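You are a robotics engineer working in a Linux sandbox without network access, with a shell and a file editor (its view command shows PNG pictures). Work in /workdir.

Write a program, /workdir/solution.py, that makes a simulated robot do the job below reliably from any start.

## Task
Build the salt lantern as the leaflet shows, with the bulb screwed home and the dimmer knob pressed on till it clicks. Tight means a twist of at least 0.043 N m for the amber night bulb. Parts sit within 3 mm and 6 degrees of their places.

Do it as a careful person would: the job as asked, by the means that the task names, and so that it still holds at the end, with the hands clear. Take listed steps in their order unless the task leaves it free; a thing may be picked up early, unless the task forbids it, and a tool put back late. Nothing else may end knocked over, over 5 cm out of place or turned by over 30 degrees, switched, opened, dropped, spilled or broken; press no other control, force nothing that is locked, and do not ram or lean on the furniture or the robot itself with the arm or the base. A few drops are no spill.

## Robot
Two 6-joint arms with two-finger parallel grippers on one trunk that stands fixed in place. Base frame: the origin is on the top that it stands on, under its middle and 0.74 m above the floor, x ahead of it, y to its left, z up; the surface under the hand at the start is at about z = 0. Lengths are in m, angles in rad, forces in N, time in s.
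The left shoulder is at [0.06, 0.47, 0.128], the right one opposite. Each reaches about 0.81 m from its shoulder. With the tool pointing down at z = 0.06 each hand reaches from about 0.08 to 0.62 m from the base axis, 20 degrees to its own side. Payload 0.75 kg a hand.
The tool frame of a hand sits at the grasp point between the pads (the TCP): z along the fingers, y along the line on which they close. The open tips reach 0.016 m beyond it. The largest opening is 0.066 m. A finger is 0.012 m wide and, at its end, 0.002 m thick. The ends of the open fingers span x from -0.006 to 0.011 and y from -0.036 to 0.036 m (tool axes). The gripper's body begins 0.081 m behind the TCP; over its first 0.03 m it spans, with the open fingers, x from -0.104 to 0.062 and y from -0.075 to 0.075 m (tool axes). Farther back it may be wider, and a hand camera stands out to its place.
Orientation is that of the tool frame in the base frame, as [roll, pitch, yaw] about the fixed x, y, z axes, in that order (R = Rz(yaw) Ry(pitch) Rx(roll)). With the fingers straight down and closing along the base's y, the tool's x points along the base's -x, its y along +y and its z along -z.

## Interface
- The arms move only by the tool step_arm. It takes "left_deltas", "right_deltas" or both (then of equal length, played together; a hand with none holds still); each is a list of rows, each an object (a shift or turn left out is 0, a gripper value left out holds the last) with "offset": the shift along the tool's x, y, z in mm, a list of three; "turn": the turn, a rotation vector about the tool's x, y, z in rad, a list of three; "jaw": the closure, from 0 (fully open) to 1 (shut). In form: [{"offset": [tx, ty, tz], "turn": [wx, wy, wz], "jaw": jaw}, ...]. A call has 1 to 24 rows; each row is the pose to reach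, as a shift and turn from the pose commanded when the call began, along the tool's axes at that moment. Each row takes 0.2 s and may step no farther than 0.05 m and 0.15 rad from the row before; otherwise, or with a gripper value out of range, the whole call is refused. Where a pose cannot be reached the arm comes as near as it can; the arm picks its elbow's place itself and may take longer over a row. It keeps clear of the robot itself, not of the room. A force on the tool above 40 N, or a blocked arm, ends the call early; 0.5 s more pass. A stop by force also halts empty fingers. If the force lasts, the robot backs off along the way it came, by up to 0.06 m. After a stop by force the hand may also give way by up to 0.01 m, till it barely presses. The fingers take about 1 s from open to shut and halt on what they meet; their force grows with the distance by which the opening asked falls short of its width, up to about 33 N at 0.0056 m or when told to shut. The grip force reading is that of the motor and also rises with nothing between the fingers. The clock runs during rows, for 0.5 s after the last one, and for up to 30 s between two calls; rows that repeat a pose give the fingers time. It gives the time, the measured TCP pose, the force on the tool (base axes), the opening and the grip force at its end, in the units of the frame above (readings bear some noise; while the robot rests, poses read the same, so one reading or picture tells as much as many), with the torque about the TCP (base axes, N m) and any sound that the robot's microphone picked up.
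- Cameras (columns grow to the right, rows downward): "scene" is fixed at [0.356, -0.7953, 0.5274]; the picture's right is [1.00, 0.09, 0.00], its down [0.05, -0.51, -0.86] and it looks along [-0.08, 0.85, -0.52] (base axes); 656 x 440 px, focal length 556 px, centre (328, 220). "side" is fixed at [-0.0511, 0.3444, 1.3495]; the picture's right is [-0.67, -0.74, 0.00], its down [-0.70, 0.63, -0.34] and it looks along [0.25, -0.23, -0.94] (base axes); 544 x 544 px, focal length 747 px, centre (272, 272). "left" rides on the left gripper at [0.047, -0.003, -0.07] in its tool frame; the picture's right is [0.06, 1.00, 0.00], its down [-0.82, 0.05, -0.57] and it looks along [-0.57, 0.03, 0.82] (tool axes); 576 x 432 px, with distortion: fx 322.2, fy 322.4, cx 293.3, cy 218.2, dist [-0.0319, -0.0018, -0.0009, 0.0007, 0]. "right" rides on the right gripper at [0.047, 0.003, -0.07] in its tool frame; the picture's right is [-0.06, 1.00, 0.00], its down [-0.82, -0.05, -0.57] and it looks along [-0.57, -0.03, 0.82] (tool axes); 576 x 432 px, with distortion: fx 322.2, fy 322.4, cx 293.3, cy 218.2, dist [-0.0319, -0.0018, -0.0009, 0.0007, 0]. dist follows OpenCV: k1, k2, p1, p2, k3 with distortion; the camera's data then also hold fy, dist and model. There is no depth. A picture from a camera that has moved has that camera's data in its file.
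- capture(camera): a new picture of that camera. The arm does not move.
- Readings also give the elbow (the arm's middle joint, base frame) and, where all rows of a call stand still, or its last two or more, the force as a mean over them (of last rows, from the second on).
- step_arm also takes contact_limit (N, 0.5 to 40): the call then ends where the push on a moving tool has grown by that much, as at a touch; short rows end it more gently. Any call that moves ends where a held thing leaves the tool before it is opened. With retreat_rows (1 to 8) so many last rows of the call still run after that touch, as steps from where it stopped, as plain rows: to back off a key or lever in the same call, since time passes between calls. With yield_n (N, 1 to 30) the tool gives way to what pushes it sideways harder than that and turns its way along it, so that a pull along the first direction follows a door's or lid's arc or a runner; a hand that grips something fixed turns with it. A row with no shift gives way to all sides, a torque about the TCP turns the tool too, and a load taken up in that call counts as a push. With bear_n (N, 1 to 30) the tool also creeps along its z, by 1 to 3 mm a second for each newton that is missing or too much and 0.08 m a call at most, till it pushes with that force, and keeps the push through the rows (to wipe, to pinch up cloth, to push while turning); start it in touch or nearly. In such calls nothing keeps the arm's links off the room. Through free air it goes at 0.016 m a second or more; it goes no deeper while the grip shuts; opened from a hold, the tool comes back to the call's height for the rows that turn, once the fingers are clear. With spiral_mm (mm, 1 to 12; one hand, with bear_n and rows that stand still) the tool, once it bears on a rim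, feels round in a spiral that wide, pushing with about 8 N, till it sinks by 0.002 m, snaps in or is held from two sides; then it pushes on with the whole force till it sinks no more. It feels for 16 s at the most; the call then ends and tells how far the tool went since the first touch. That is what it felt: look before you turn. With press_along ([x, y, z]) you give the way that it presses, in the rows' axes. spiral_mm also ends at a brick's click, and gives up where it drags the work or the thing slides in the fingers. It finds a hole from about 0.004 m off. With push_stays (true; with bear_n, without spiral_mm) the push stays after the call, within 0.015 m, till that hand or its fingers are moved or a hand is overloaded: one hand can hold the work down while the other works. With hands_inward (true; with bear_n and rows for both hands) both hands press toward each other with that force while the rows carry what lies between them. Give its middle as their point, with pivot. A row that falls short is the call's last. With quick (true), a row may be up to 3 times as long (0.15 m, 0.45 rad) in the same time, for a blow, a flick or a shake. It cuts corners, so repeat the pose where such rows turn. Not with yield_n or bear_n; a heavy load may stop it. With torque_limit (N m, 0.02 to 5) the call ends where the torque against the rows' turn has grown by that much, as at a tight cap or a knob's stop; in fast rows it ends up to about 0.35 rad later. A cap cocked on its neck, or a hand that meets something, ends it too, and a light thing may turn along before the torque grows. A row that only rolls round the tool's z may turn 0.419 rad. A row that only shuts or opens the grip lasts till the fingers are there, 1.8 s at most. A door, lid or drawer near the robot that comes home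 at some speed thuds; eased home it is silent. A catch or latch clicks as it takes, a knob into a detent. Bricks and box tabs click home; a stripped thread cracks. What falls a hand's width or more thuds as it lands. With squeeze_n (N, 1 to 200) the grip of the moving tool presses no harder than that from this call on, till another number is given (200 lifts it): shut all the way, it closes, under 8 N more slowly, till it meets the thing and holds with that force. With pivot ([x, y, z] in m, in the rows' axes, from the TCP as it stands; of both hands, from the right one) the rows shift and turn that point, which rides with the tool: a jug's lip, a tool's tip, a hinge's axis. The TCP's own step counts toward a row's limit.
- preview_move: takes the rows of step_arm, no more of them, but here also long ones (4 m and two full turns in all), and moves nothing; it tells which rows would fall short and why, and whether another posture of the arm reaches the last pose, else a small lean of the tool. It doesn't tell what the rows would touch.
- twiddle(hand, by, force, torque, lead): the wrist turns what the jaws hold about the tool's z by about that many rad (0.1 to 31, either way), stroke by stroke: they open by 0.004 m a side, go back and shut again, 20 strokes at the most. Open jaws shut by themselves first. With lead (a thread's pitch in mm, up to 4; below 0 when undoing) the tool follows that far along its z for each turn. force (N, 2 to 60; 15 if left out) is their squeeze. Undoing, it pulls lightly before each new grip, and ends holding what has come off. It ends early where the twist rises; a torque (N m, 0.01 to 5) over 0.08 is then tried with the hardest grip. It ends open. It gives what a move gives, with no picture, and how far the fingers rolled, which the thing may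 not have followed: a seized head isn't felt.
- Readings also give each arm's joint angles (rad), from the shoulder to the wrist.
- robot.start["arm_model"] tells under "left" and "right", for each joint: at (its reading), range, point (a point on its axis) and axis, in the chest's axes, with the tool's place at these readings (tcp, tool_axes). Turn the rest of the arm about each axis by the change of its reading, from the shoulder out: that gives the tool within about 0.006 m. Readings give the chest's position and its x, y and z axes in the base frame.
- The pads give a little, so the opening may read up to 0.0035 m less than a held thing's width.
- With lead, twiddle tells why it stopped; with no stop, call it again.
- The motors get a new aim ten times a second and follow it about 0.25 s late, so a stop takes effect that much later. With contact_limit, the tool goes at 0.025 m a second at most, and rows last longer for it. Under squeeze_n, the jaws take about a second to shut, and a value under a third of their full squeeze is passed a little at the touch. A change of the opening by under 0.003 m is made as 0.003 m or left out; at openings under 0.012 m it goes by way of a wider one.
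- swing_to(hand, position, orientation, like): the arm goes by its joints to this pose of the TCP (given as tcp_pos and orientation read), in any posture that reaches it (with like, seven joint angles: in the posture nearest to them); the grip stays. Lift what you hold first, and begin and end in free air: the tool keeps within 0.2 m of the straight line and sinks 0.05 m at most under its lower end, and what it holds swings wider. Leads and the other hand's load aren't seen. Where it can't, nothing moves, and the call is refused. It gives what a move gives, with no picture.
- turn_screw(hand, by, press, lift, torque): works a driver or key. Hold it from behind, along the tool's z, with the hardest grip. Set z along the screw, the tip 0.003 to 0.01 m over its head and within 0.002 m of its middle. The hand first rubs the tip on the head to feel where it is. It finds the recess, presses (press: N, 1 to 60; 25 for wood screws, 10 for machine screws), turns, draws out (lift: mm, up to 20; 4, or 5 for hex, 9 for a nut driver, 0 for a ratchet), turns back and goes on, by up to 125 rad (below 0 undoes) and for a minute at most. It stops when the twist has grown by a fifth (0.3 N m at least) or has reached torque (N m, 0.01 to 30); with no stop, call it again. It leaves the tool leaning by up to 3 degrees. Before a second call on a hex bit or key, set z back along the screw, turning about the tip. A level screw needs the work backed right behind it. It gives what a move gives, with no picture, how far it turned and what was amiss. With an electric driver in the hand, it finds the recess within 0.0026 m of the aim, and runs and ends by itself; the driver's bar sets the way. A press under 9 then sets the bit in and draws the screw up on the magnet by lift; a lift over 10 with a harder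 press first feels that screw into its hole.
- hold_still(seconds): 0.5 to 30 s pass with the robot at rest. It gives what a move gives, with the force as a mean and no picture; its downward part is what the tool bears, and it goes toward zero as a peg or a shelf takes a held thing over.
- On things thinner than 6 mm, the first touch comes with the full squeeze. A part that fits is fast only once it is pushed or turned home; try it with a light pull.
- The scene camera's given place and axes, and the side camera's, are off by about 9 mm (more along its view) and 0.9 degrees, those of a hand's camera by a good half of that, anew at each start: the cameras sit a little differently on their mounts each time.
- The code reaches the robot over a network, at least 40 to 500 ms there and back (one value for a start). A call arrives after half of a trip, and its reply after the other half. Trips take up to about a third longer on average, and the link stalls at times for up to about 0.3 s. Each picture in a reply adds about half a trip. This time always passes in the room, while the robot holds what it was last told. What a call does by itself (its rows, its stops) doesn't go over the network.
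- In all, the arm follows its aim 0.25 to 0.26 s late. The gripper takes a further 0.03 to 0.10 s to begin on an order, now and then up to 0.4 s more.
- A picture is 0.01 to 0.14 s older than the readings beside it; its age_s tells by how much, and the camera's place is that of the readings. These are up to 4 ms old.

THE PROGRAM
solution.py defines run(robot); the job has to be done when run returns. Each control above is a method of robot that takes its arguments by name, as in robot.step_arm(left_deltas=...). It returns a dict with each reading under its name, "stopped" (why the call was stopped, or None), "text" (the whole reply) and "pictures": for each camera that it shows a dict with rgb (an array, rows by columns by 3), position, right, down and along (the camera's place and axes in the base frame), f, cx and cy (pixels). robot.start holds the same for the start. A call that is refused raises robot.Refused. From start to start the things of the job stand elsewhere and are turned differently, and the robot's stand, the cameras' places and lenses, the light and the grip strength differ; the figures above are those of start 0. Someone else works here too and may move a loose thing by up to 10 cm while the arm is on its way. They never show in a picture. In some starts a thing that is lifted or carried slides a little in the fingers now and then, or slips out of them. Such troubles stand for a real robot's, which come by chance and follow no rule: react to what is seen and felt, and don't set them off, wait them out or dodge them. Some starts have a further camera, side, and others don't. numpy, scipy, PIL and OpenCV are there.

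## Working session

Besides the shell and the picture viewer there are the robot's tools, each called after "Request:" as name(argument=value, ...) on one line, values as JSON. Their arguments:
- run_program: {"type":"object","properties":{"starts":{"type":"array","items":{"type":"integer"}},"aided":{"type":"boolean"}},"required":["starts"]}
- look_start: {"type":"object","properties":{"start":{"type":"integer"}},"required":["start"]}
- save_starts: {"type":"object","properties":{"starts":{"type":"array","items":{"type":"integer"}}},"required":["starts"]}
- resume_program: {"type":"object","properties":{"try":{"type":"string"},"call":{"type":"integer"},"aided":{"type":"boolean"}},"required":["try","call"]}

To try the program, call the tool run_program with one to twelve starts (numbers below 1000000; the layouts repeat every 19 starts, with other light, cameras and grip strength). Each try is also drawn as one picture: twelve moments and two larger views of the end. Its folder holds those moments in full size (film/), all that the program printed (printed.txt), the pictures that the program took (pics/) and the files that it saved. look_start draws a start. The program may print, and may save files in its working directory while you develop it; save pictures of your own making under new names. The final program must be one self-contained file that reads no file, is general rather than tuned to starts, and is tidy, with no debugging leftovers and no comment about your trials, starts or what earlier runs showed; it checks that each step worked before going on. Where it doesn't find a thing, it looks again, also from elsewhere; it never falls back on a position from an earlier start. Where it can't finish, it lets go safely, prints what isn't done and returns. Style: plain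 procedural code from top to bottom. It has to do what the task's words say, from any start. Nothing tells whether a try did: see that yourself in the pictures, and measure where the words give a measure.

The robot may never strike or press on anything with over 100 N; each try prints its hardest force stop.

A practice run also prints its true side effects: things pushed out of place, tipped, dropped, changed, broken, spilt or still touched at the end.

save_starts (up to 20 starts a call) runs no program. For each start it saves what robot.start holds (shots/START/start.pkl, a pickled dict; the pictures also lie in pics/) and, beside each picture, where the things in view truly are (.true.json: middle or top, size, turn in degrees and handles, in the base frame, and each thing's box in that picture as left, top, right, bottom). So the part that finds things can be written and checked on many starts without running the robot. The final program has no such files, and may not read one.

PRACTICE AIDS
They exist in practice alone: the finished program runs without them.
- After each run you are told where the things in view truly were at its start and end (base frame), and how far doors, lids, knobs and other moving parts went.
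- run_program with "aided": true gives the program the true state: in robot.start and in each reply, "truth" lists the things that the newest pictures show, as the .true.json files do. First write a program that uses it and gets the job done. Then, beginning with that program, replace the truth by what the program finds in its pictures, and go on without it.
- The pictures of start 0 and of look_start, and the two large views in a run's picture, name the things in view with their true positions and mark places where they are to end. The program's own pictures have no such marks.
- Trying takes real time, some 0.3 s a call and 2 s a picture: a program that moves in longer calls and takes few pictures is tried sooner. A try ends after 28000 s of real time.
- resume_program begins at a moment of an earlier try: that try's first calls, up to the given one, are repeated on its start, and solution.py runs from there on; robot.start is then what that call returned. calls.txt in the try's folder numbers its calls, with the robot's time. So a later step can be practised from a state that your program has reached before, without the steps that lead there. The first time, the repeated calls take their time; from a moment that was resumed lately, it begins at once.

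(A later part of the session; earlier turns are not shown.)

```bash
cd /workdir && cat src/a_math.py src/b_edges.py
```

```text
import numpy as np
import cv2
from scipy.spatial.transform import Rotation

MM = 0.001
DEG = np.pi / 180
UP = np.array([0.0, 0.0, 1.0])


class Setback(Exception):
    """A check has failed; the step is to be taken up again."""


def demand(condition, complaint):
    if not condition:
        raise Setback(complaint)


# ---------------------------------------------------------------- poses (4 x 4 matrices)

def unit(v):
    v = np.asarray(v, float)
    return v / (np.linalg.norm(v, axis=-1, keepdims=True) + 1e-12)


def wrap(angle, period=2 * np.pi):
    return (angle + period / 2) % period - period / 2


def rot(vector):
    return cv2.Rodrigues(np.asarray(vector, float))[0]


def rotvec(matrix):
    return Rotation.from_matrix(matrix).as_rotvec()


def spun(angle, axis):
    """Rotation matrices about the x, y or z axis (0, 1, 2)."""
    out = np.zeros(np.shape(angle) + (3, 3))
    i, j = (axis + 1) % 3, (axis + 2) % 3
    out[..., axis, axis] = 1
    out[..., i, i] = out[..., j, j] = np.cos(angle)
    out[..., j, i], out[..., i, j] = np.sin(angle), -np.sin(angle)
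    return out


def pose(position=(0, 0, 0), axes=np.eye(3)):
    out = np.zeros(np.broadcast_shapes(np.shape(position)[:-1], np.shape(axes)[:-2]) + (4, 4))
    out[..., :3, :3], out[..., :3, 3], out[..., 3, 3] = axes, position, 1
    return out


def shift(x=0.0, y=0.0, z=0.0):
    return pose((x, y, z))


def turn(x=0.0, y=0.0, z=0.0):
    return pose(axes=rot((x, y, z)))


def flat(x, y, z, yaw=0.0):
    return pose(np.stack(np.broadcast_arrays(x, y, z), -1), spun(yaw, 2))


def inv(T):
    return pose(-T[:3, :3].T @ T[:3, 3], T[:3, :3].T)


def apply(T, points):
    moved = np.asarray(points, float) @ np.swapaxes(T[..., :3, :3], -1, -2)
    return moved + (T[:3, 3] if T.ndim == 2 else T[..., None, :3, 3])


def nudge(six):
    return pose(six[:3], rot(six[3:]))


def six_of(T):
    return np.r_[T[:3, 3], rotvec(T[:3, :3])]


def yaw_of(T):
    return np.arctan2(T[1, 0], T[0, 0])


def blend(A, B, part):
    return A @ nudge(six_of(inv(A) @ B) * part)


def grid_of(*ranges):
    return [a.ravel() for a in np.meshgrid(*ranges, indexing='ij')]
# ---------------------------------------------------------------- shapes: edges to look for, solids that hide them

def edge(a, b, face, other, step=2.5 * MM):
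    """Rows of point, tangent and the normals of the two faces that meet there."""
    a, b = np.asarray(a, float), np.asarray(b, float)
    count = int(np.clip(np.linalg.norm(b - a) / step + 0.37, 2, 40))
    part = (np.arange(count)[:, None] + 0.75) / (count + 0.5)
    return np.hstack([a + part * (b - a), np.tile(np.r_[unit(b - a), face, other], (count, 1))])


def rectangle(x, y, wide, deep):
    return [(x + sx * wide / 2, y + sy * deep / 2) for sx, sy in ((-1, -1), (1, -1), (1, 1), (-1, 1))]


def prism(outline, low, high, step=2.5 * MM, foot=True):
    """The edges of an upright prism whose outline runs anticlockwise."""
    ring = np.array([(x, y, 0.0) for x, y in outline])
    out = unit(np.cross(np.roll(ring, -1, 0) - ring, UP))
    rows = []
    for i, (a, b) in enumerate(zip(ring, np.roll(ring, -1, 0))):
        rows.append(edge(a + high * UP, b + high * UP, UP, out[i], step))
        if foot:
            rows.append(edge(a + low * UP, b + low * UP, -UP, out[i], step))
        if np.cross(out[i - 1], out[i])[2] > 0:
            rows.append(edge(a + low * UP, a + high * UP, out[i - 1], out[i], 1.6 * step))
    return np.vstack(rows)


def pit(outline, z, step=2.5 * MM):
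    """The rim of a hole with straight sides."""
    ring = np.array([(x, y, z) for x, y in outline])
    return np.vstack([edge(a, b, UP, UP, step) for a, b in zip(ring, np.roll(ring, -1, 0))])


def circle(x, y, z, radius, count, face=UP):
    """A round edge that is seen from one side."""
    angle = (np.arange(count) + 0.5) * 2 * np.pi / count
    out = np.c_[np.cos(angle), np.sin(angle), np.zeros(count)]
    return np.hstack([np.array([x, y, z]) + radius * out, np.cross(UP, out), np.tile(np.r_[face, face], (count, 1))])


def lathe(x, y, profile, step=2 * MM):
    """A convex turned body, given as (radius, z): its corners and the spacing of the points on its contour."""
    angle = np.arange(48) * np.pi / 24
    return np.vstack([np.c_[x + r * np.cos(angle), y + r * np.sin(angle), np.full(48, z)] for r, z in profile]), step


def block(x, y, wide, deep, low, high, round_=False):
    return (x, y, (low + high) / 2, wide / 2, deep / 2, (high - low) / 2, round_)


def rod(x, y, radius, low, high):
    return block(x, y, 2 * radius, 2 * radius, low, high, True)


def shape(edges=(), solids=(), turned=(), rounding=0.0):
    return {'edges': np.vstack([np.zeros((0, 12)), *edges]), 'solids': np.array(solids, float).reshape(-1, 7),
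            'turned': turned, 'rounding': rounding}


def outline_of(form, eye):
    """The points and tangents of a shape's edges and contours that face an eye, in the shape's axes."""
    rows = form['edges']
    ray = unit(eye - rows[:, :3])
    a, b = (ray * rows[:, 6:9]).sum(1), (ray * rows[:, 9:12]).sum(1)
    low, high = np.minimum(a, b), np.maximum(a, b)
    out, grazed = rows[:, 6:9] + rows[:, 9:12], unit(np.cross(rows[:, 3:6], ray))
    bulge = np.where(low[:, None] > 0, unit(out), grazed * np.sign((grazed * out).sum(1))[:, None])
    keep = (high > 0.04) & ~((low > 0) & (low < 0.09))
    points, tangents = [(rows[:, :3] + form['rounding'] * (bulge - out))[keep]], [rows[keep, 3:6]]
    for corners, step in form['turned']:
        ahead = corners.mean(0) - eye
        side = unit(np.cross(ahead, (0.31, 0.53, 0.79)))
        plane = (corners - eye) @ np.column_stack([side, unit(np.cross(ahead, side))])
        plane *= ahead @ ahead / np.maximum((corners - eye) @ ahead, 1e-6)[:, None]
        hull = cv2.convexHull(np.float32(plane / MM), returnPoints=False).ravel()
        hull = np.r_[hull, hull[0]]
        run = np.r_[0, np.cumsum(np.linalg.norm(np.diff(plane[hull], axis=0), axis=1))]
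        at = np.linspace(0, run[-1], int(np.clip(run[-1] / step, 8, 200)), endpoint=False) + step / 3
        points.append(np.column_stack([np.interp(at, run, corners[hull, k]) for k in range(3)]))
        tangents.append(unit(np.diff(corners[hull], axis=0))[np.minimum(np.searchsorted(run, at), len(run) - 1) - 1])
    return np.vstack(points), np.vstack(tangents)


def hidden_by(solids, points, eye, grow):
    """Which of the lines from the points to the eye cross one of the solids."""
    if not len(solids) or not len(points):
        return np.zeros(len(points), bool)
    start = points[:, None, :] - solids[None, :, :3]
    way = (eye - points)[:, None, :] + 1e-12
    half = np.maximum(solids[None, :, 3:6] + grow, 1e-5)
    t0, t1 = (-half - start) / way, (half - start) / way
    enter, leave = np.minimum(t0, t1).max(2), np.maximum(t0, t1).min(2)
    a = (way[..., :2] ** 2).sum(2)
    b = (way[..., :2] * start[..., :2]).sum(2)
    root = b * b - a * ((start[..., :2] ** 2).sum(2) - half[..., 0] ** 2)
    width = np.sqrt(np.maximum(root, 0))
    is_round = solids[None, :, 6] > 0
    enter = np.where(is_round, np.maximum(enter, (-b - width) / a), enter)
    leave = np.where(is_round, np.minimum(leave, (-b + width) / a), leave)
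    return (np.maximum(enter, 0) < np.minimum(leave, 1)).any(1)


# ---------------------------------------------------------------- pictures

def make_view(picture):
    rgb = np.asarray(picture['rgb'])
    image = cv2.GaussianBlur(rgb.astype(np.float32), (0, 0), 0.6)
    axes = np.column_stack([picture['right'], picture['down'], picture['along']]).astype(float)
    u, _, v = np.linalg.svd(axes)
    return {'rgb': rgb, 'image': image, 'given': pose(picture['position'], u @ v),
            'focal': np.array([picture['f'], picture.get('fy', picture['f'])], float),
            'centre': np.array([picture['cx'], picture['cy']], float) - 0.5,
            'dist': np.asarray(picture.get('dist', np.zeros(5)), float),
            'blind': np.zeros(rgb.shape[:2], np.uint8)}


def project(view, points):
    """Pixels of points given in the camera's axes."""
    xy = points[..., :2] / np.maximum(points[..., 2:], 1e-3)
    k1, k2, p1, p2, k3 = view['dist'][:5]
    x, y = xy[..., 0], xy[..., 1]
    r2 = np.minimum(x * x + y * y, 2.0)
    gain = 1 + r2 * (k1 + r2 * (k2 + r2 * k3))
    bent = np.stack([x * gain + 2 * p1 * x * y + p2 * (r2 + 2 * x * x),
                     y * gain + 2 * p2 * x * y + p1 * (r2 + 2 * y * y)], -1)
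    return bent * view['focal'] + view['centre']


def rays(view, pixels):
    """Directions, in the camera's axes and at depth one, of pixels."""
    pixels = np.asarray(pixels, float)
    out = np.concatenate([(pixels - view['centre']) / view['focal'], np.ones(pixels.shape[:-1] + (1,))], -1)
    for _ in range(4):
        out[..., :2] += (pixels - project(view, out)) / view['focal']
    return out


def on_level(view, camera, pixels, z):
    way = rays(view, pixels) @ camera[:3, :3].T
    return camera[:3, 3] + way * ((z - camera[2, 3]) / np.minimum(way[..., 2:], -1e-3))


def in_sight(view, pixels, border=4):
    high, wide = view['blind'].shape
    x, y = np.rint(np.clip(pixels[..., 0], -9, 9999)).astype(int), np.rint(np.clip(pixels[..., 1], -9, 9999)).astype(int)
    inside = (x >= border) & (x < wide - border) & (y >= border) & (y < high - border)
    return inside & (view['blind'][np.clip(y, 0, high - 1), np.clip(x, 0, wide - 1)] == 0)


def sample(image, pixels):
    grid = pixels.astype(np.float32).reshape(len(pixels), -1, 2)
    values = cv2.remap(image, grid[..., 0], grid[..., 1], cv2.INTER_LINEAR, borderMode=cv2.BORDER_REPLICATE)
    return values.reshape(pixels.shape[:-1] + image.shape[2:])


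def edge_peaks(view, pixels, normals, reach):
    """Across each expected edge: the offsets of the colour steps within reach, and how clear each is."""
    steps = np.arange(-reach - 2, reach + 3)
    along = np.c_[-normals[:, 1], normals[:, 0]]
    grid = (pixels[:, None, None] + steps[None, :, None, None] * normals[:, None, None]
            + np.array([-1.5, 0, 1.5])[None, None, :, None] * along[:, None, None])
    colours = sample(view['image'], grid)
    line = colours.mean(2)
    across = np.linalg.norm(line[:, 2:] - line[:, :-2], axis=2) / 2
    sideways = np.linalg.norm(colours[:, 1:-1, 2] - colours[:, 1:-1, 0], axis=2) / 3
    before, here, after = across[:, :-2], across[:, 1:-1], across[:, 2:]
    offsets = steps[2:-2] + np.clip(0.5 * (before - after) / np.minimum(before - 2 * here + after, -1e-6), -0.5, 0.5)
    contrast = np.maximum(here - 1.2, 0) / (line[:, 2:-2].mean(2) + 40)
    clear = contrast ** 2 / (contrast ** 2 + 0.04 ** 2) * np.exp(-(sideways[:, 1:-1] / (0.5 * here + 0.5)) ** 2)
    clear = clear * ((here >= before) & (here > after))
    best = np.argsort(-clear, axis=1)[:, :5]
    return np.take_along_axis(offsets, best, 1), np.take_along_axis(clear, best, 1)


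# ---------------------------------------------------------------- fitting shapes to pictures
# A scene maps names to frames. A frame has a pose 'at' in its parent's axes, an expected pose 'guess',
# the doubt of that guess along and about its own axes (0 holds it), and perhaps a shape.

def frame(at, doubt=0.0, form=None, parent=None, use=1.0):
    return {'at': at.copy(), 'guess': at.copy(), 'doubt': np.zeros(6) + doubt, 'form': form,
            'parent': parent, 'use': use}


def doubt_of(across, along, lean, spin):
    """A doubt from millimetres across and along z, and degrees of lean and of spin about z."""
    return np.array([across * MM, across * MM, along * MM, lean * DEG, lean * DEG, spin * DEG])


def chain(scene, name):
    return [] if name is None else [name] + chain(scene, scene[name]['parent'])


def world_of(scene, name):
    return np.eye(4) if name is None else world_of(scene, scene[name]['parent']) @ scene[name]['at']


def visible_edges(scene, camera_name, view):
    """For each shape in use: its unhidden edge points (own axes), their pixels and normals in the picture."""
    camera = world_of(scene, camera_name)
    things = {n: inv(camera) @ world_of(scene, n) for n, f in scene.items()
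              if f['form'] is not None and n not in chain(scene, camera_name)}
    backs = {n: inv(T) for n, T in things.items()}
    found = {}
    for name, T in things.items():
        if not scene[name]['use'] or scene[name].get('only in', camera_name) != camera_name:
            continue
        points, tangents = outline_of(scene[name]['form'], backs[name][:3, 3])
        seen = apply(T, points)
        pixels = project(view, seen)
        way = project(view, apply(T, points + tangents * 1e-4)) - pixels
        keep = (seen[:, 2] > 0.02) & in_sight(view, pixels)
        keep &= np.linalg.norm(way, axis=1) * seen[:, 2] / view['focal'][0] > 0.12e-4
        for other, back in backs.items():
            if keep.any():
                keep[keep] = ~hidden_by(scene[other]['form']['solids'], apply(back, seen[keep]), back[:3, 3],
                                        -0.3 * MM if other == name else -0.1 * MM)
        if keep.any():
            way = unit(way[keep])
            found[name] = (points[keep], pixels[keep], np.c_[way[:, 1], -way[:, 0]])
    return found


def match(scene, views, reach):
    pairs = []
    for camera_name, view in views.items():
        for name, (points, pixels, normals) in visible_edges(scene, camera_name, view).items():
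            offsets, clear = edge_peaks(view, pixels, normals, reach)
            pairs.append({'camera': camera_name, 'name': name, 'points': points, 'normals': normals,
                          'steps': (pixels * normals).sum(1)[:, None] + offsets, 'clear': clear})
    return pairs


def misfit(scene, views, pair, blur):
    """Per edge point: how far the likeliest colour step lies from it, and the belief in that step."""
    camera = world_of(scene, pair['camera'])
    spots = apply(world_of(scene, pair['name']), pair['points'])
    seen = apply(inv(camera), spots)
    gaps = pair['steps'] - (project(views[pair['camera']], seen) * pair['normals']).sum(1)[:, None]
    odds = pair['clear'] * np.exp(-0.5 * (gaps / blur) ** 2)
    total = odds.sum(1)
    return (odds * gaps).sum(1) / (total + 1e-9), total / (total + 0.15), spots, seen, camera


def fit(scene, views, reaches=(8, 4, 3)):
    """Moves the doubted frames till their shapes' edges lie on the colour steps of the pictures.
    Leaves in each frame its 'support' (the share of its edge points that found a step), the 'count' of
    these points and the 'spread' (covariance) that is left."""
    free = [n for n, f in scene.items() if f['doubt'].any()]
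    slot = {n: slice(6 * i, 6 * i + 6) for i, n in enumerate(free)}
    stiffness = np.concatenate([1 / np.maximum(scene[n]['doubt'], 1e-7) ** 2 for n in free] + [np.zeros(0)])
    normal, pairs = np.diag(stiffness), []
    for reach in reaches:
        pairs = match(scene, views, reach)
        for blur in np.geomspace(reach / 2, max(0.8, reach / 5), 4) if free else ():
            normal = np.diag(stiffness)
            pull = -stiffness * np.concatenate([six_of(inv(scene[n]['guess']) @ scene[n]['at']) for n in free])
            frames = {n: world_of(scene, n) for n in free}
            for pair in pairs:
                gap, belief, spots, seen, camera = misfit(scene, views, pair, blur)
                slope = pair['normals'] * views[pair['camera']]['focal'] / seen[:, 2:]
                slope = np.c_[slope, -(slope * seen[:, :2]).sum(1) / seen[:, 2]] @ camera[:3, :3].T
                rows = np.zeros((len(gap), len(stiffness)))
                for sign, end in ((1, pair['name']), (-1, pair['camera'])):
                    for n in chain(scene, end):
                        if n in slot:
                            R, origin = frames[n][:3, :3], frames[n][:3, 3]
                            rows[:, slot[n]] += sign * np.hstack([slope @ R, np.cross(spots - origin, slope) @ R])
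                weight = belief * scene[pair['name']]['use'] / (0.7 + 0.5 * blur) ** 2
                normal += rows.T @ (rows * weight[:, None])
                pull += rows.T @ (weight * gap)
            step = np.linalg.solve(normal, pull)
            for n in free:
                scene[n]['at'] = scene[n]['at'] @ nudge(step[slot[n]])
    spread = np.linalg.inv(normal) if free else None
    for name, f in scene.items():
        beliefs = [misfit(scene, views, p, 0.9)[1] for p in pairs if name in (p['name'], p['camera'])]
        beliefs = np.concatenate(beliefs + [np.zeros(0)])
        f['count'] = len(beliefs)
        f['support'] = float((beliefs > 0.5).mean()) if len(beliefs) else 0.0
        f['spread'] = spread[slot[name], slot[name]] if name in slot else np.zeros((6, 6))


def edge_maps(view, slack):
    """For eight directions, a picture of how clear an edge of that direction lies within slack pixels."""
    key = ('maps', slack)
    if key not in view:
        smooth = cv2.GaussianBlur(view['image'], (0, 0), 0.8)
        dx, dy = cv2.Sobel(smooth, cv2.CV_32F, 1, 0) / 8, cv2.Sobel(smooth, cv2.CV_32F, 0, 1) / 8
        xx, yy, xy = (dx * dx).sum(2), (dy * dy).sum(2), (dx * dy).sum(2)
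        contrast = np.maximum(np.sqrt(xx + yy) - 1, 0) / (smooth.mean(2) + 40)
        clear = contrast ** 2 / (contrast ** 2 + 0.05 ** 2) * (view['blind'] == 0)
        angle = 0.5 * np.arctan2(2 * xy, xx - yy)
        maps = []
        for k in range(8):
            layer = (clear * np.exp(-(wrap(angle - k * np.pi / 8, np.pi) / 0.3) ** 2)).astype(np.float32)
            layer = cv2.dilate(layer, np.ones((slack | 1, slack | 1), np.uint8))
            layer = cv2.GaussianBlur(layer, (0, 0), 0.4 * slack)
            layer -= cv2.blur(layer, (8 * slack + 15, 8 * slack + 15))
            layer[view['blind'] > 0] = 0
            maps.append(np.pad(layer[1:-1, 1:-1], 1))
        view[key] = np.array(maps)
    return view[key]


def edge_score(view, pixels, normals, slack):
    """The mean clearness of edges at the pixels, over the last axis of points."""
    maps = edge_maps(view, slack)
    bins = np.rint(np.arctan2(normals[..., 1], normals[..., 0]) / (np.pi / 8)).astype(int) % 8
    x = np.clip(pixels[..., 0] + 0.5, 0, maps.shape[2] - 1).astype(int)
    y = np.clip(pixels[..., 1] + 0.5, 0, maps.shape[1] - 1).astype(int)
    return maps[bins, y, x].mean(-1)


def best_few(scores, places, apart, count):
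    """The indices of the highest scores whose places lie apart."""
    scores, picks = scores.astype(float), []
    while len(picks) < count and np.isfinite(scores.max()):
        picks.append(int(scores.argmax()))
        scores[np.linalg.norm(places - places[picks[-1]], axis=1) < apart] = -np.inf
    return picks


def camera_guesses(scene, camera_name, view, span, roll, stray=0.0, count=5):
    """Moves of a camera that lay the scene's edges on those of its picture: turns by up to span pixels and roll,
    and shifts by the stray."""
    found = visible_edges(scene, camera_name, view)
    if not found:
        return np.eye(4)[None]
    back = inv(world_of(scene, camera_name))
    points = np.vstack([apply(back @ world_of(scene, name), f[0]) for name, f in found.items()])
    every = len(points) // 200 + 1
    points, normals = points[::every], np.vstack([f[2] for f in found.values()])[::every]
    steps = np.arange(-span, span + 1, 3) / view['focal'][0]
    turns = np.column_stack(grid_of(steps, steps, np.linspace(-roll, roll, 2 * int(roll / (1.2 * DEG)) + 1)))
    axes = Rotation.from_rotvec(turns).as_matrix()
    places, moves, scores = [], [], []
    for offset in np.column_stack(grid_of(*[np.unique([-stray, 0, stray])] * 3)):
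        sway = rot(np.cross(offset, UP) / np.median(points[:, 2]))
        places.append(np.c_[turns * (1, 1, 0.4), np.tile(4 * offset, (len(turns), 1))])
        moves.append(pose(offset, sway @ axes))
        scores += [edge_score(view, project(view, (points - offset) @ sway @ part), normals, 3)
                   for part in np.array_split(axes, len(axes) // 1000 + 1)]
    return np.vstack(moves)[best_few(np.concatenate(scores), np.vstack(places), 7 / view['focal'][0], count)]


def from_above(view, camera, z, xs, ys):
    """The picture laid on the level z."""
    x, y = np.meshgrid(xs, ys)
    seen = apply(inv(camera), np.stack([x, y, np.full_like(x, z)], -1))
    pixels = project(view, seen)
    return {'image': sample(view['image'], pixels), 'blind': np.uint8(~in_sight(view, pixels) | (seen[..., 2] < 0.05))}


def search(view, camera, marks, z, yaws, area, count, slack=3, cell=2 * MM):
    """The level poses at height z, within the area (x and y from, to), at which the marks (rows of edge point and
    tangent) lie best on the edges of the picture."""
    rim = int(np.hypot(marks[:, 0], marks[:, 1]).max() / cell) + 2
    xs, ys = (np.arange(low - rim * cell, high + rim * cell, cell) for low, high in (area[:2], area[2:]))
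    levels = np.round(marks[:, 2], 3)
    maps = {level: edge_maps(from_above(view, camera, z + level, xs, ys), slack) for level in set(levels)}
    high, wide = len(ys) - 2 * rim, len(xs) - 2 * rim
    found = []
    for yaw in yaws:
        cells = np.rint(marks[:, :3] @ spun(yaw, 2).T / cell).astype(int) + rim
        bins = np.rint((np.arctan2(marks[:, 4], marks[:, 3]) + yaw + np.pi / 2) / (np.pi / 8)).astype(int) % 8
        total = np.zeros((high, wide), np.float32)
        for (i, j, _), k, level in zip(cells, bins, levels):
            total += maps[level][k, j:j + high, i:i + wide]
        for _ in range(count):
            _, score, _, (i, j) = cv2.minMaxLoc(total)
            found.append((score, xs[i + rim], ys[j + rim], yaw))
            cv2.circle(total, (i, j), 6, -1e3, -1)
    score, x, y, yaw = np.array(found).T
    places = np.c_[x, y, 0.04 * np.cos(yaw), 0.04 * np.sin(yaw)]
    return [flat(x[i], y[i], z, yaw[i]) for i in best_few(score, places, 0.012, count)]
```

```bash
cd /workdir && cat src/c_parts.py src/d_arm.py
```

```text
# ---------------------------------------------------------------- the kit
# The board's axes: x away from the robot, origin under the mat's middle. The plinth's origin is the foot of its
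# socket. Every other part has its origin in the middle of its underside and stands along z as it is built in.

CORNERS = ((1, -1), (1, 1), (-1, 1), (-1, -1))
MAT_TOP = 0.006
RACK_TOP = 0.021
PLINTH_HIGH = 0.030
POST_REACH = 0.054
HOLE_DEEP = 0.014
POST_HIGH = 0.116
TILE_HIGH = 0.100
ROOF_HIGH = 0.012
SOCKET_HIGH = 0.026
SHAFT_AT = -0.096
SHAFT_HIGH = 0.0075
STAND_AT = (-0.080, -0.145)
POSTS_AT = [(0.050 + 0.035 * a, -0.185 + 0.035 * b) for a, b in CORNERS]
TILES_AT = [(x, 0.175) for x in (-0.075, -0.025, 0.025, 0.075)]
ROOF_AT = (-0.020, 0.335, 0.020)


def board_shape():
    blocks = [(0.050, -0.185, 0.120, 0.120), (*STAND_AT, 0.040, 0.040), (0.0, 0.175, 0.190, 0.120)]
    return shape([pit(rectangle(0, 0, 0.280, 0.840), MAT_TOP), circle(*STAND_AT, RACK_TOP, 0.0073, 12)]
                 + [prism(rectangle(*b), MAT_TOP, RACK_TOP, 4 * MM, False) for b in blocks]
                 + [pit(rectangle(*at, 0.0294, 0.0294), RACK_TOP, 4 * MM) for at in POSTS_AT],
                 [block(*b, 0, RACK_TOP) for b in blocks] + [block(0, 0, 0.280, 0.840, 0, MAT_TOP)])


def plinth_shape():
    slab = (0, -0.018, 0.164, 0.200)
    return shape([prism(rectangle(*slab), -PLINTH_HIGH, 0, 4 * MM, False), circle(0, 0, SOCKET_HIGH, 0.0073, 16)]
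                 + [pit(rectangle(a * POST_REACH, b * POST_REACH, 0.0272, 0.0272), 0) for a, b in CORNERS],
                 [block(*slab, -PLINTH_HIGH, 0), rod(0, 0, 0.0102, 0, SOCKET_HIGH),
                  rod(0, SHAFT_AT, 0.0027, 0, SHAFT_HIGH)],
                 [lathe(0, 0, [(0.0102, 0), (0.0102, SOCKET_HIGH)], 3 * MM),
                  lathe(0, SHAFT_AT, [(0.0027, 0), (0.0027, SHAFT_HIGH)])])


def post_shape():
    """Its grooves open to -x and +y."""
    w, near, far, deep, top = 0.013, -0.0045, 0.0089, 0.005, POST_HIGH
    outline = [(-w, -w), (w, -w), (w, w), (far, w), (far, w - deep), (near, w - deep), (near, w),
               (-w, w), (-w, -near), (deep - w, -near), (deep - w, -far), (-w, -far)]
    return shape([prism(outline, 0, top, 2.7 * MM)],
                 [block(deep / 2, -deep / 2, 2 * w - deep, 2 * w - deep, 0, top),
                  block((near - w) / 2, (w - near) / 2, w + near, w + near, 0, top),
                  block((w + far) / 2, 0, w - far, 2 * w, 0, top), block(0, -(w + far) / 2, 2 * w, w - far, 0, top),
                  rod(0, 0, 0.004, top, top + 0.010)],
                 [lathe(0, 0, [(0.004, top), (0.004, top + 0.010)], 2.6 * MM)])


def tile_shape():
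    return shape([prism(rectangle(0, 0, 0.012, 0.090), 0, TILE_HIGH, 3 * MM)],
                 [block(0, 0, 0.011, 0.089, 0.0005, TILE_HIGH - 0.0005)], rounding=0.0015)


def roof_shape():
    return shape([prism(rectangle(0, 0, 0.146, 0.146), 0, ROOF_HIGH, 4 * MM), circle(0, 0, ROOF_HIGH, 0.0216, 30)]
                 + [circle(a * POST_REACH, b * POST_REACH, ROOF_HIGH, 0.0046, 10) for a, b in CORNERS],
                 [block(0, 0, 0.146, 0.146, 0, ROOF_HIGH)])


def leaflet_shape(wide=0.210):
    """It leans back from its lower edge, which runs along y."""
    back, high = 0.180, 0.268
    face = unit((-high, 0, back))
    ring = [(0, -wide, 0), (0, wide, 0), (back, wide, high), (back, -wide, high)]
    return shape([edge(a, b, face, face) for a, b in zip(ring, ring[1:] + ring[:1])],
                 [block(back * (1 + k / 12) / 2, 0, back * (1 - k / 12), 2 * wide, high * (k - 1) / 12, high * k / 12)
                  for k in range(1, 12)])


def knob_shape():
    return shape([circle(0, 0, 0.016, 0.0116, 30), circle(0, 0, 0, 0.003, 8, -UP)], [rod(0, 0, 0.0127, 0, 0.015)],
                 [lathe(0, 0, MM * np.array([(12.4, 0.5), (12.9, 1.5), (12.9, 14.6), (11.6, 16)]))])


def reflector_shape():
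    return shape([circle(0, 0, 0.012, 0.022, 36), circle(0, 0, 0.004, 0.011, 22), circle(0, 0, 0, 0.011, 22, -UP)],
                 [rod(0, 0, 0.026, 0, 0.004)],
                 [lathe(0, 0, [(0.026, 0), (0.026, 0.012)], 2.5 * MM)])


BULB_GLASS = MM * np.array([(10.5, 14.2), (13.1, 22), (13.1, 46.8), (11.2, 54), (7.1, 58), (1.3, 60)])


def bulb_shape():
    return shape([], [rod(0, 0, 0.010, 0.015, 0.054), rod(0, 0, 0.0124, 0.022, 0.047), rod(0, 0, 0.0055, 0, 0.059)],
                 [lathe(0, 0, BULB_GLASS, 1.7 * MM), lathe(0, 0, MM * np.array([(3, 0), (6.5, 2), (6.5, 20)]), 3 * MM)])


def dome_shape():
    return shape([], [rod(0, 0, 0.0262, 0.005, 0.021), rod(0, 0, 0.019, 0, 0.035), rod(0, 0, 0.010, 0, 0.040)],
                 [lathe(0, 0, MM * np.array([(26.3, 4.5), (27.1, 12), (27.1, 19), (25.3, 27), (19, 36.5), (11, 41), (0, 42)]))])


SHAPES = {'board': board_shape(), 'plinth': plinth_shape(), 'post': post_shape(), 'tile': tile_shape(),
          'roof': roof_shape(), 'leaflet': leaflet_shape(), 'knob': knob_shape(), 'reflector': reflector_shape(),
          'bulb': bulb_shape(), 'dome': dome_shape()}


PARTS = ['knob', 'reflector', 'bulb', 'roof', 'dome'] + [f'{kind} {k}' for kind in ('post', 'tile') for k in range(4)]


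def kind_of(name):
    return name.split()[0]
# ---------------------------------------------------------------- the arms' geometry

HANDS = ('right', 'left')
OTHER = {'right': 'left', 'left': 'right'}
SHOULDER = {'right': np.array([0.06, -0.47, 0.128]), 'left': np.array([0.06, 0.47, 0.128])}
UPPER_ARM = np.array([0.05955, 0.0, 0.3])
FOREARM = 0.3
WRIST_TO_TCP = 0.1998
WIDEST = 0.066
LOWEST = np.array([-2.4, -1.1, 0.42, -2.4, 0.2, -2.95])
HIGHEST = np.array([2.4, 1.17, 2.7, 2.4, 2.12, 2.95])


def links_of(hand, q):
    """The elbow, the wrist and the tool's pose at these joint angles."""
    upper = spun(q[..., 0], 2) @ spun(q[..., 1], 1)
    fore = upper @ spun(q[..., 2], 1)
    axes = fore @ spun(q[..., 3], 2) @ spun(q[..., 4], 1) @ spun(q[..., 5], 2)
    elbow = SHOULDER[hand] + upper @ UPPER_ARM
    wrist = elbow + FOREARM * fore[..., 2]
    return elbow, wrist, pose(wrist + WRIST_TO_TCP * axes[..., 2], axes)


def joints_of(hand, tool):
    """The joint angles of a tool pose, elbow up and wrist bent forward; out of reach, the arm is straight."""
    wrist = tool[..., :3, 3] - WRIST_TO_TCP * tool[..., :3, 2] - SHOULDER[hand]
    upper, kink = np.linalg.norm(UPPER_ARM), np.arctan2(UPPER_ARM[0], UPPER_ARM[2])
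    bend = np.arccos(np.clip(((wrist ** 2).sum(-1) - upper ** 2 - FOREARM ** 2) / (2 * upper * FOREARM), -1, 1))
    waist = np.arctan2(wrist[..., 1], wrist[..., 0])
    lift = (np.arctan2(np.hypot(wrist[..., 0], wrist[..., 1]), wrist[..., 2]) - kink
            - np.arctan2(FOREARM * np.sin(bend), upper + FOREARM * np.cos(bend)))
    rest = np.swapaxes(spun(waist, 2) @ spun(lift + bend + kink, 1), -1, -2) @ tool[..., :3, :3]
    return np.stack([waist, lift, bend + kink, np.arctan2(rest[..., 1, 2], rest[..., 0, 2]),
                     np.arccos(np.clip(rest[..., 2, 2], -1, 1)), np.arctan2(rest[..., 2, 1], -rest[..., 2, 0])], -1)


def strain_of(q):
    """A cost for joint angles near their limits, infinite beyond them."""
    room = np.minimum(q - LOWEST, HIGHEST - q)
    cost = np.maximum(0, 1 - room / (0.3, 0.1, 0.4, 0.8, 0.25, 0.15)) ** 2 @ (1, 1, 4, 1, 1, 1)
    return np.where(room.min(-1) > 0, cost, np.inf)


# ---------------------------------------------------------------- where the hands truly are
# The motors' readings are off by some degrees. job['fix'] holds, for each arm, the offsets of its joints, of its
# base, of its tool and a rest that holds only near the last posture seen; then the board's x, y and yaw.
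# Every picture in which a hand's camera finds known things corrects it (a Kalman filter).

FIX_OF = {'right': slice(0, 24), 'left': slice(24, 48)}
LOCAL_DOUBT = doubt_of(0.4, 0.4, 0.12, 0.12)
ARM_DOUBT = np.r_[0.02, 0.02, 0.04, 0.05, 0.04, 0.05, doubt_of(4, 3, 0.6, 0.3), doubt_of(1.5, 2, 0.4, 0.4), LOCAL_DOUBT]


def fix_parts(fix, hand):
    joints, base, tool, local = fix[FIX_OF[hand]].reshape(4, 6)
    return joints, pose(SHOULDER[hand]) @ nudge(base) @ pose(-SHOULDER[hand]), nudge(tool + local)


def true_links(fix, hand, q):
    joints, base, tool = fix_parts(fix, hand)
    elbow, wrist, read = links_of(hand, q + joints)
    return apply(base, elbow), apply(base, wrist), base @ read @ tool


def true_tool(job, hand, q=None):
    return true_links(job['fix'], hand, job[hand]['q'] if q is None else q)[2]


def joints_to(job, hand, target):
    """The readings at which the tool truly has this pose."""
    joints, base, tool = fix_parts(job['fix'], hand)
    return joints_of(hand, inv(base) @ target @ inv(tool)) - joints


def over_board(fix, hand, q):
    return inv(flat(fix[48], fix[49], 0.0, fix[50])) @ true_links(fix, hand, q)[2]


def fix_slopes(fix, hand, q):
    back = inv(over_board(fix, hand, q))
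    slopes = np.zeros((6, len(fix)))
    for i in np.r_[FIX_OF[hand], 48:51]:
        slopes[:, i] = six_of(back @ over_board(fix + 1e-5 * (np.arange(len(fix)) == i), hand, q)) / 1e-5
    return slopes


def age_fix(job, hand):
    """Lets the local part of the fix fade with the way that the arm has gone since it was last seen."""
    arm = job[hand]
    keep = 0.95 * np.exp(-0.5 * (np.linalg.norm(arm['q'] - arm['seen at']) / 0.4) ** 2)
    local = np.arange(FIX_OF[hand].stop - 6, FIX_OF[hand].stop)
    job['fix'][local] *= keep
    job['spread'][local] *= keep
    job['spread'][:, local] *= keep
    job['spread'][local, local] += (1 - keep ** 2) * LOCAL_DOUBT ** 2
    arm['seen at'] = arm['q']


def tool_doubt(job, hand):
    slopes = fix_slopes(job['fix'], hand, job[hand]['q'])
    return np.sqrt(np.diag(slopes @ job['spread'] @ slopes.T))


def correct_fix(job, hand, seen, spread):
    """Takes in a sighting of the tool's pose over the board, unless it is too far from what was expected."""
    noise = 3 * spread + np.diag(doubt_of(0.15, 0.15, 0.06, 0.06) ** 2)
    fix, q = job['fix'], job[hand]['q']
    for _ in range(3):
        slopes = fix_slopes(fix, hand, q)
        news = six_of(inv(over_board(fix, hand, q)) @ seen) + slopes @ (fix - job['fix'])
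        weight = np.linalg.inv(slopes @ job['spread'] @ slopes.T + noise)
        gain = job['spread'] @ slopes.T @ weight
        fix = job['fix'] + gain @ news
    surprise = news @ weight @ news
    if surprise < 60:
        job['fix'], job['spread'] = fix, job['spread'] - gain @ slopes @ job['spread']
    return surprise < 60


# ---------------------------------------------------------------- the arms' bulk

FINGER_BALLS = MM * np.array([(-1, 2, 14, 2.5), (6, 2, 14, 2.5), (-3, 5, 2, 5), (7, 5, 2, 5), (-7, 9, -12, 7.5),
                              (8, 9, -12, 7.5), (-11, 13, -28, 10), (8, 13, -28, 10), (-16, 18, -48, 13),
                              (8, 18, -48, 13), (-22, 24, -70, 16), (8, 24, -70, 16)])
BODY_BALLS = MM * np.array([(x, y, -97, 18) for x in (-28, 0, 28) for y in (-58, -29, 0, 29, 58)]
                           + [(50, -12, -82, 18), (50, 12, -82, 18), (-88, 0, -110, 29), (-58, 0, -115, 26),
                              (0, 0, -135, 45), (0, 0, -170, 42), (0, 0, -200, 42)])


def hand_balls(gap):
    """Balls (x, y, z, radius in the tool's axes) that fill the fingers and the gripper's body."""
    finger = FINGER_BALLS + (0, gap / 2, 0, 0)
    return np.vstack([finger, finger * (1, -1, 1, 1), BODY_BALLS])


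def hand_shape(gap):
    steps = MM * np.array([(2, 3, 15, 7, 2, 16), (0, 7, 28, 14, -14, 2), (-2, 13, 40, 22, -38, -14),
                           (-5, 23, 62, 38, -81, -38)])
    fingers = [block(x, side * (gap / 2 + y), *rest) for x, y, *rest in steps for side in (-1, 1)]
    return shape(solids=fingers + [block(0, 0, 0.090, 0.150, -0.115, -0.081), block(0.050, 0, 0.036, 0.056, -0.100, -0.064),
                                   block(-0.075, 0, 0.076, 0.050, -0.138, -0.086), rod(0, 0, 0.045, -0.240, -0.115)])


def limb(start, end, radius):
    along = unit(end - start)
    across = unit(np.cross(along, (0.1, 0.9, 0.3)))
    return frame(pose(start, np.column_stack([across, np.cross(along, across), along])), use=0,
                 form=shape(solids=[rod(0, 0, radius, -radius, np.linalg.norm(end - start) + radius)]))


def place_arms(job):
    """Brings the board and the arms in the scene up to date."""
    scene = job['scene']
    if 'board' in scene:
        scene['board']['at'] = flat(job['fix'][48], job['fix'][49], 0.0, job['fix'][50])
    for hand in HANDS:
        elbow, wrist, tool = true_links(job['fix'], hand, job[hand]['q'])
        scene[hand] = frame(tool, form=hand_shape(job[hand]['gap']), use=0)
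        scene[hand + ' eye'] = frame(job[hand]['mount'], parent=hand)
        scene[hand + ' forearm'] = limb(elbow, wrist, 0.04)
        scene[hand + ' upper arm'] = limb(SHOULDER[hand], elbow, 0.05)
```

```bash
cd /workdir && cat src/e_move.py
```

```text
# ---------------------------------------------------------------- moving
# Friction makes each joint rest short of its aim. An arm keeps its 'aim' (what the motors were told) and the 'lags'
# that it has met lately: reading less aim, in one row after going back and in one after going forth.

USUAL_LAGS = np.array([[3.5, 24.0, 14.0, 2.0, 3.0, 2.5], [-3.5, 4.0, -1.0, -2.0, -3.0, -2.5]]) * 1e-3
STIFFNESS = np.array([100.0, 330.0, 250.0, 40.0, 80.0, 40.0])


def read_tool(reply, hand):
    return pose(reply[hand + '_tcp_pos'], Rotation.from_euler('xyz', reply[hand + '_orientation']).as_matrix())


def listen(job, reply):
    job['clicked'] |= 'snap' in reply['text']
    return reply


def take_in(job, reply):
    job['reply'] = reply
    listen(job, reply)
    for hand in HANDS:
        job[hand]['q'] = joints_of(hand, read_tool(reply, hand))
        job[hand]['gap'] = reply[hand + '_finger_gap']
    place_arms(job)
    return reply


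def lose_aim(job, hand):
    """After a call that ended by itself, the motors' aim is only roughly known."""
    job[hand].update(aim=job[hand]['q'], lags=USUAL_LAGS.copy(), lost=True)


def renew_aim(job, hand):
    """Makes the motors' aim known again, in free air."""
    arm = job[hand]
    tool = links_of(hand, arm['q'])[2]
    lose_aim(job, hand)
    take_in(job, job['robot'].swing_to(hand=hand, position=tool[:3, 3].tolist(), like=job['reply'][hand + '_joint angles'],
                                       orientation=Rotation.from_matrix(tool[:3, :3]).as_euler('xyz').tolist()))
    arm['lost'] = False


def load_of(job, hand):
    return next((name for name, f in job['scene'].items() if f['parent'] == hand and f['form'] is not None), None)


def forget(job, name):
    job['last seen'][name] = world_of(job['scene'], name)
    del job['scene'][name]


def check_load(job, hand):
    name = load_of(job, hand)
    if name and job[hand]['gap'] < job['scene'][name]['width'] - 0.007:
        forget(job, name)
        raise Setback(f'the {kind_of(name)} slipped out of the fingers')


def send(job, hand, aims, jaw=None, **options):
    """Plays joint aims as rows. Tells whether all of them ran."""
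    arm = job[hand]
    for first in range(0, len(aims), 24):
        part = np.array(aims[first:first + 24])
        steps = inv(links_of(hand, arm['aim'])[2]) @ links_of(hand, part)[2]
        rows = [{'offset': (s[:3, 3] / MM).tolist(), 'turn': rotvec(s[:3, :3]).tolist()} for s in steps]
        if jaw is not None:
            rows[0]['jaw'] = float(jaw)
        reply = take_in(job, job['robot'].step_arm(**{hand + '_deltas': rows}, **options))
        arm['aim'] = part[-1]
        if reply['stopped']:
            lose_aim(job, hand)
        for each in HANDS:
            check_load(job, each)
        if reply['stopped']:
            return False
    return True


def in_steps(hand, start, end, stride):
    """Joint angles from start to end, so close that the tool goes at most stride a step."""
    tools = links_of(hand, np.linspace(start, end, 9))[2]
    moves = np.linalg.norm(np.diff(tools[:, :3, 3], axis=0), axis=1).max()
    turns = np.linalg.norm(rotvec(np.swapaxes(tools[:-1, :3, :3], 1, 2) @ tools[1:, :3, :3]), axis=1).max()
    return np.linspace(start, end, int(8 * max(moves / stride, turns / min(0.115, 5 * stride))) + 2)[1:]


def glide(job, hand, goals, stride=0.03, rest=1, free=True, **options):
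    """Goes through these readings, making up for the joints' friction. In free air it learns the lags at the end."""
    arm = job[hand]
    at, aims, way, lag = arm['q'], [arm['aim']], np.zeros(6), arm['q'] - arm['aim']
    for goal in goals:
        moves = np.abs(goal - at) > 0.8e-3
        way = np.where(moves, np.sign(goal - at), way)
        lag = np.where(moves, np.where(way > 0, arm['lags'][1], arm['lags'][0]), lag)
        bend = np.clip((min(at[2], goal[2]) - 0.3) / 0.6, 0.35, 1)
        steps = in_steps(hand, at, goal, min(stride, 0.03 * bend)) - lag
        aims += list(in_steps(hand, aims[-1], steps[0], 0.045)) + list(steps[1:])
        at = goal
    last = aims.pop()
    if len(aims) > 1 and np.abs(aims[1] - aims[0]).max() > 0.02:
        aims[1:1] = [aims[0] + part * (aims[1] - aims[0]) for part in (0.15, 0.5)]
    if np.abs(last - aims[-1]).max() > 0.02:
        aims += [last + part * (aims[-1] - last) for part in (0.4, 0.12)]
    done = send(job, hand, aims[1:] + [last] * (1 + rest), **options)
    if done and free:
        if np.abs(arm['q'] - arm['aim']).max() > 0.08:
            lose_aim(job, hand)
            return False
        arm['lags'] += 0.55 * (arm['q'] - arm['aim'] - arm['lags']) * np.array([way < 0, way > 0])
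    return done


def slide(job, hand, target, stride=0.01, **options):
    """Takes the tool straight to a true pose."""
    start = true_tool(job, hand)
    count = int(np.linalg.norm(target[:3, 3] - start[:3, 3]) / 0.02) + 1
    goals = joints_to(job, hand, np.array([blend(start, target, (k + 1) / count) for k in range(count)]))
    return glide(job, hand, goals, stride, **options)


def slopes_of(measure, q):
    return np.column_stack([(measure(q + 1e-5 * step) - measure(q)) / 1e-5 for step in np.eye(6)])


def steer(job, hand, target, tip, within=0.3 * MM, tries=5):
    """Swings the hand about its wrist, whose joints move finest, till the tip (a point in the tool's axes) is over
    where the target would put it, and the heading is the target's."""
    def error(q):
        tool = true_tool(job, hand, q)
        return np.r_[(apply(tool, tip) - apply(target, tip))[:2], 0.05 * rotvec(tool[:3, :3] @ target[:3, :3].T)[2]]

    for _ in range(tries):
        q = job[hand]['q']
        if np.linalg.norm(error(q)) < within:
            break
        slopes = slopes_of(error, q) * (0, 0, 0, 1, 1, 1)
        step = slopes.T @ np.linalg.solve(slopes @ slopes.T + 1e-4 * np.eye(3), error(q))
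        glide(job, hand, [q - np.clip(step, -0.03, 0.03)])


def bear_down(job, hand, force, tip, rows=5):
    """Adds this much push, straight down at the tip, to what the arm exerts. It keeps the arm from pushing aside."""
    arm = job[hand]
    give = -force * slopes_of(lambda q: apply(true_tool(job, hand, q), tip), arm['q'])[2] / STIFFNESS
    return send(job, hand, [arm['aim'] + give * min(1, (k + 1) / rows) for k in range(rows + 2)])


def set_jaw(job, hand, gap, **options):
    send(job, hand, [job[hand]['aim']] * 2, jaw=np.clip(1 - gap / WIDEST, 0, 1), **options)


# ---------------------------------------------------------------- keeping clear

def room_shape():
    return shape(solids=[block(0.3, 0, 3, 3, -1, 0), rod(0, 0, 0.05, 0, 0.05), block(-0.06, 0, 0.17, 0.09, 0, 0.6),
                         block(0.04, -0.47, 0.24, 0.21, 0, 0.025), block(0.04, 0.47, 0.24, 0.21, 0, 0.025),
                         block(0.3, 1.13, 3, 1, 0, 2), block(1.2, 0, 1, 3, 0, 2)])


def obstacles(job, hand, without=()):
    """The solids of everything but this arm, what it holds and the things named."""
    scene, rows = job['scene'], []
    for name, f in scene.items():
        if f['form'] is not None and name not in without and kind_of(chain(scene, name)[-1]) != hand:
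            T = world_of(scene, name)
            wider = 0.012 if kind_of(name) in HANDS else f.get('margin', 0.0)
            rows += [np.r_[apply(T, s[:3]), T[:3, :3].ravel(), s[3:6] + wider, s[6]] for s in f['form']['solids']]
    return np.array(rows)


def depth_to(solids, points):
    """The distance from each point to the nearest solid."""
    axes = solids[:, 3:12].reshape(-1, 3, 3)
    local = np.abs((points @ axes.transpose(1, 0, 2).reshape(3, -1)).reshape(len(points), -1, 3)
                   - np.einsum('mi,mij->mj', solids[:, :3], axes))
    out = local - solids[:, 12:15]
    is_round = solids[:, 15] > 0
    out[:, is_round, 0] = np.hypot(local[:, is_round, 0], local[:, is_round, 1]) - solids[is_round, 12]
    out[:, is_round, 1] = -1
    return (np.sqrt((np.maximum(out, 0) ** 2).sum(2)) + np.minimum(out.max(2), 0)).min(1)


def part_balls(kind, at):
    solids = SHAPES[kind]['solids']
    low, high = (solids[:, :3] - solids[:, 3:6]).min(0), (solids[:, :3] + solids[:, 3:6]).max(0)
    points = np.column_stack(grid_of(*[np.linspace(a, b, int((b - a) / 0.03) + 2) for a, b in zip(low, high)]))
    return np.c_[apply(at, points), np.full(len(points), 0.004)]


def load_balls(job, hand):
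    """Balls that cover what the hand holds, in the tool's axes."""
    name = load_of(job, hand)
    return part_balls(kind_of(name), job['scene'][name]['at']) if name else np.zeros((0, 4))


def clearances(job, hand, q, solids, balls):
    """For each row of joint angles, how near the arm with these balls on its tool comes to the solids."""
    elbow, wrist, tool = true_links(job['fix'], hand, np.atleast_2d(q))
    crook = SHOULDER[hand] + spun(np.atleast_2d(q)[:, 0], 2) @ spun(np.atleast_2d(q)[:, 1], 1) @ (UPPER_ARM * UP)
    limbs = np.stack([wrist + part * (elbow - wrist) for part in np.linspace(0.15, 1, 6)] + [crook], 1)
    points = np.concatenate([apply(tool, balls[:, :3]), limbs], 1)
    radii = np.r_[balls[:, 3], np.full(7, 0.045)]
    return (depth_to(solids, points.reshape(-1, 3)).reshape(len(points), -1) - radii).min(1)


def find_route(job, hand, goal):
    """Joint angles to go through that keep clear of everything, or None."""
    start = job[hand]['q']
    solids = obstacles(job, hand)
    balls = np.vstack([hand_balls(job[hand]['gap']), load_balls(job, hand)])
    at_start, at_goal = clearances(job, hand, np.array([start, goal]), solids, balls)

    def is_free(a, b):
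        steps = in_steps(hand, a, b, 0.015)
        tcp = links_of(hand, np.vstack([steps, start, goal]))[2][:, :3, 3]
        need = np.minimum(at_start + 0.25 * np.linalg.norm(tcp[:-2] - tcp[-2], axis=1),
                          at_goal + 0.25 * np.linalg.norm(tcp[:-2] - tcp[-1], axis=1))
        need = np.minimum(need - 0.002, 0.025)
        return all((clearances(job, hand, steps[k::4], solids, balls) > need[k::4]).all()
                   for k in range(min(4, len(steps))))

    def raised(q):
        tool = true_tool(job, hand, q)
        inward = unit((SHOULDER[hand] - tool[:3, 3]) * (1, 1, 0))
        ups = [joints_to(job, hand, pose(rise * (UP + part * inward)) @ tool)
               for rise in (0.03, 0.07, 0.12, 0.18) for part in (0, 0.5, 1.2)]
        return [q] + [up for up in ups if np.isfinite(strain_of(up)) and is_free(q, up)]

    if is_free(start, goal):
        return [goal]
    pairs = [(a, b) for a in raised(start) for b in raised(goal)]
    pairs.sort(key=lambda p: np.abs(p[0] - start).sum() + np.abs(p[1] - goal).sum())
    for a, b in pairs[1:60]:
        if is_free(a, b):
            return [a, b, goal]
    for _ in range(200):
        a, b = pairs[job['dice'].integers(len(pairs))]
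        via = (a + b) / 2 + job['dice'].normal((0, -0.3, 0, 0, 0, 0), 0.35)
        if np.isfinite(strain_of(via)) and is_free(a, via) and is_free(via, b):
            return [a, via, b, goal]
    return None


def travel(job, hand, goal, **options):
    """Goes round everything to these readings. Tells whether it got there."""
    for _ in range(2):
        if job[hand]['lost']:
            renew_aim(job, hand)
        route = find_route(job, hand, goal)
        if route is None:
            return False
        job[hand]['lags'] = (job[hand]['lags'] + USUAL_LAGS) / 2
        if glide(job, hand, route, rest=2, **options):
            return True
    return False
```

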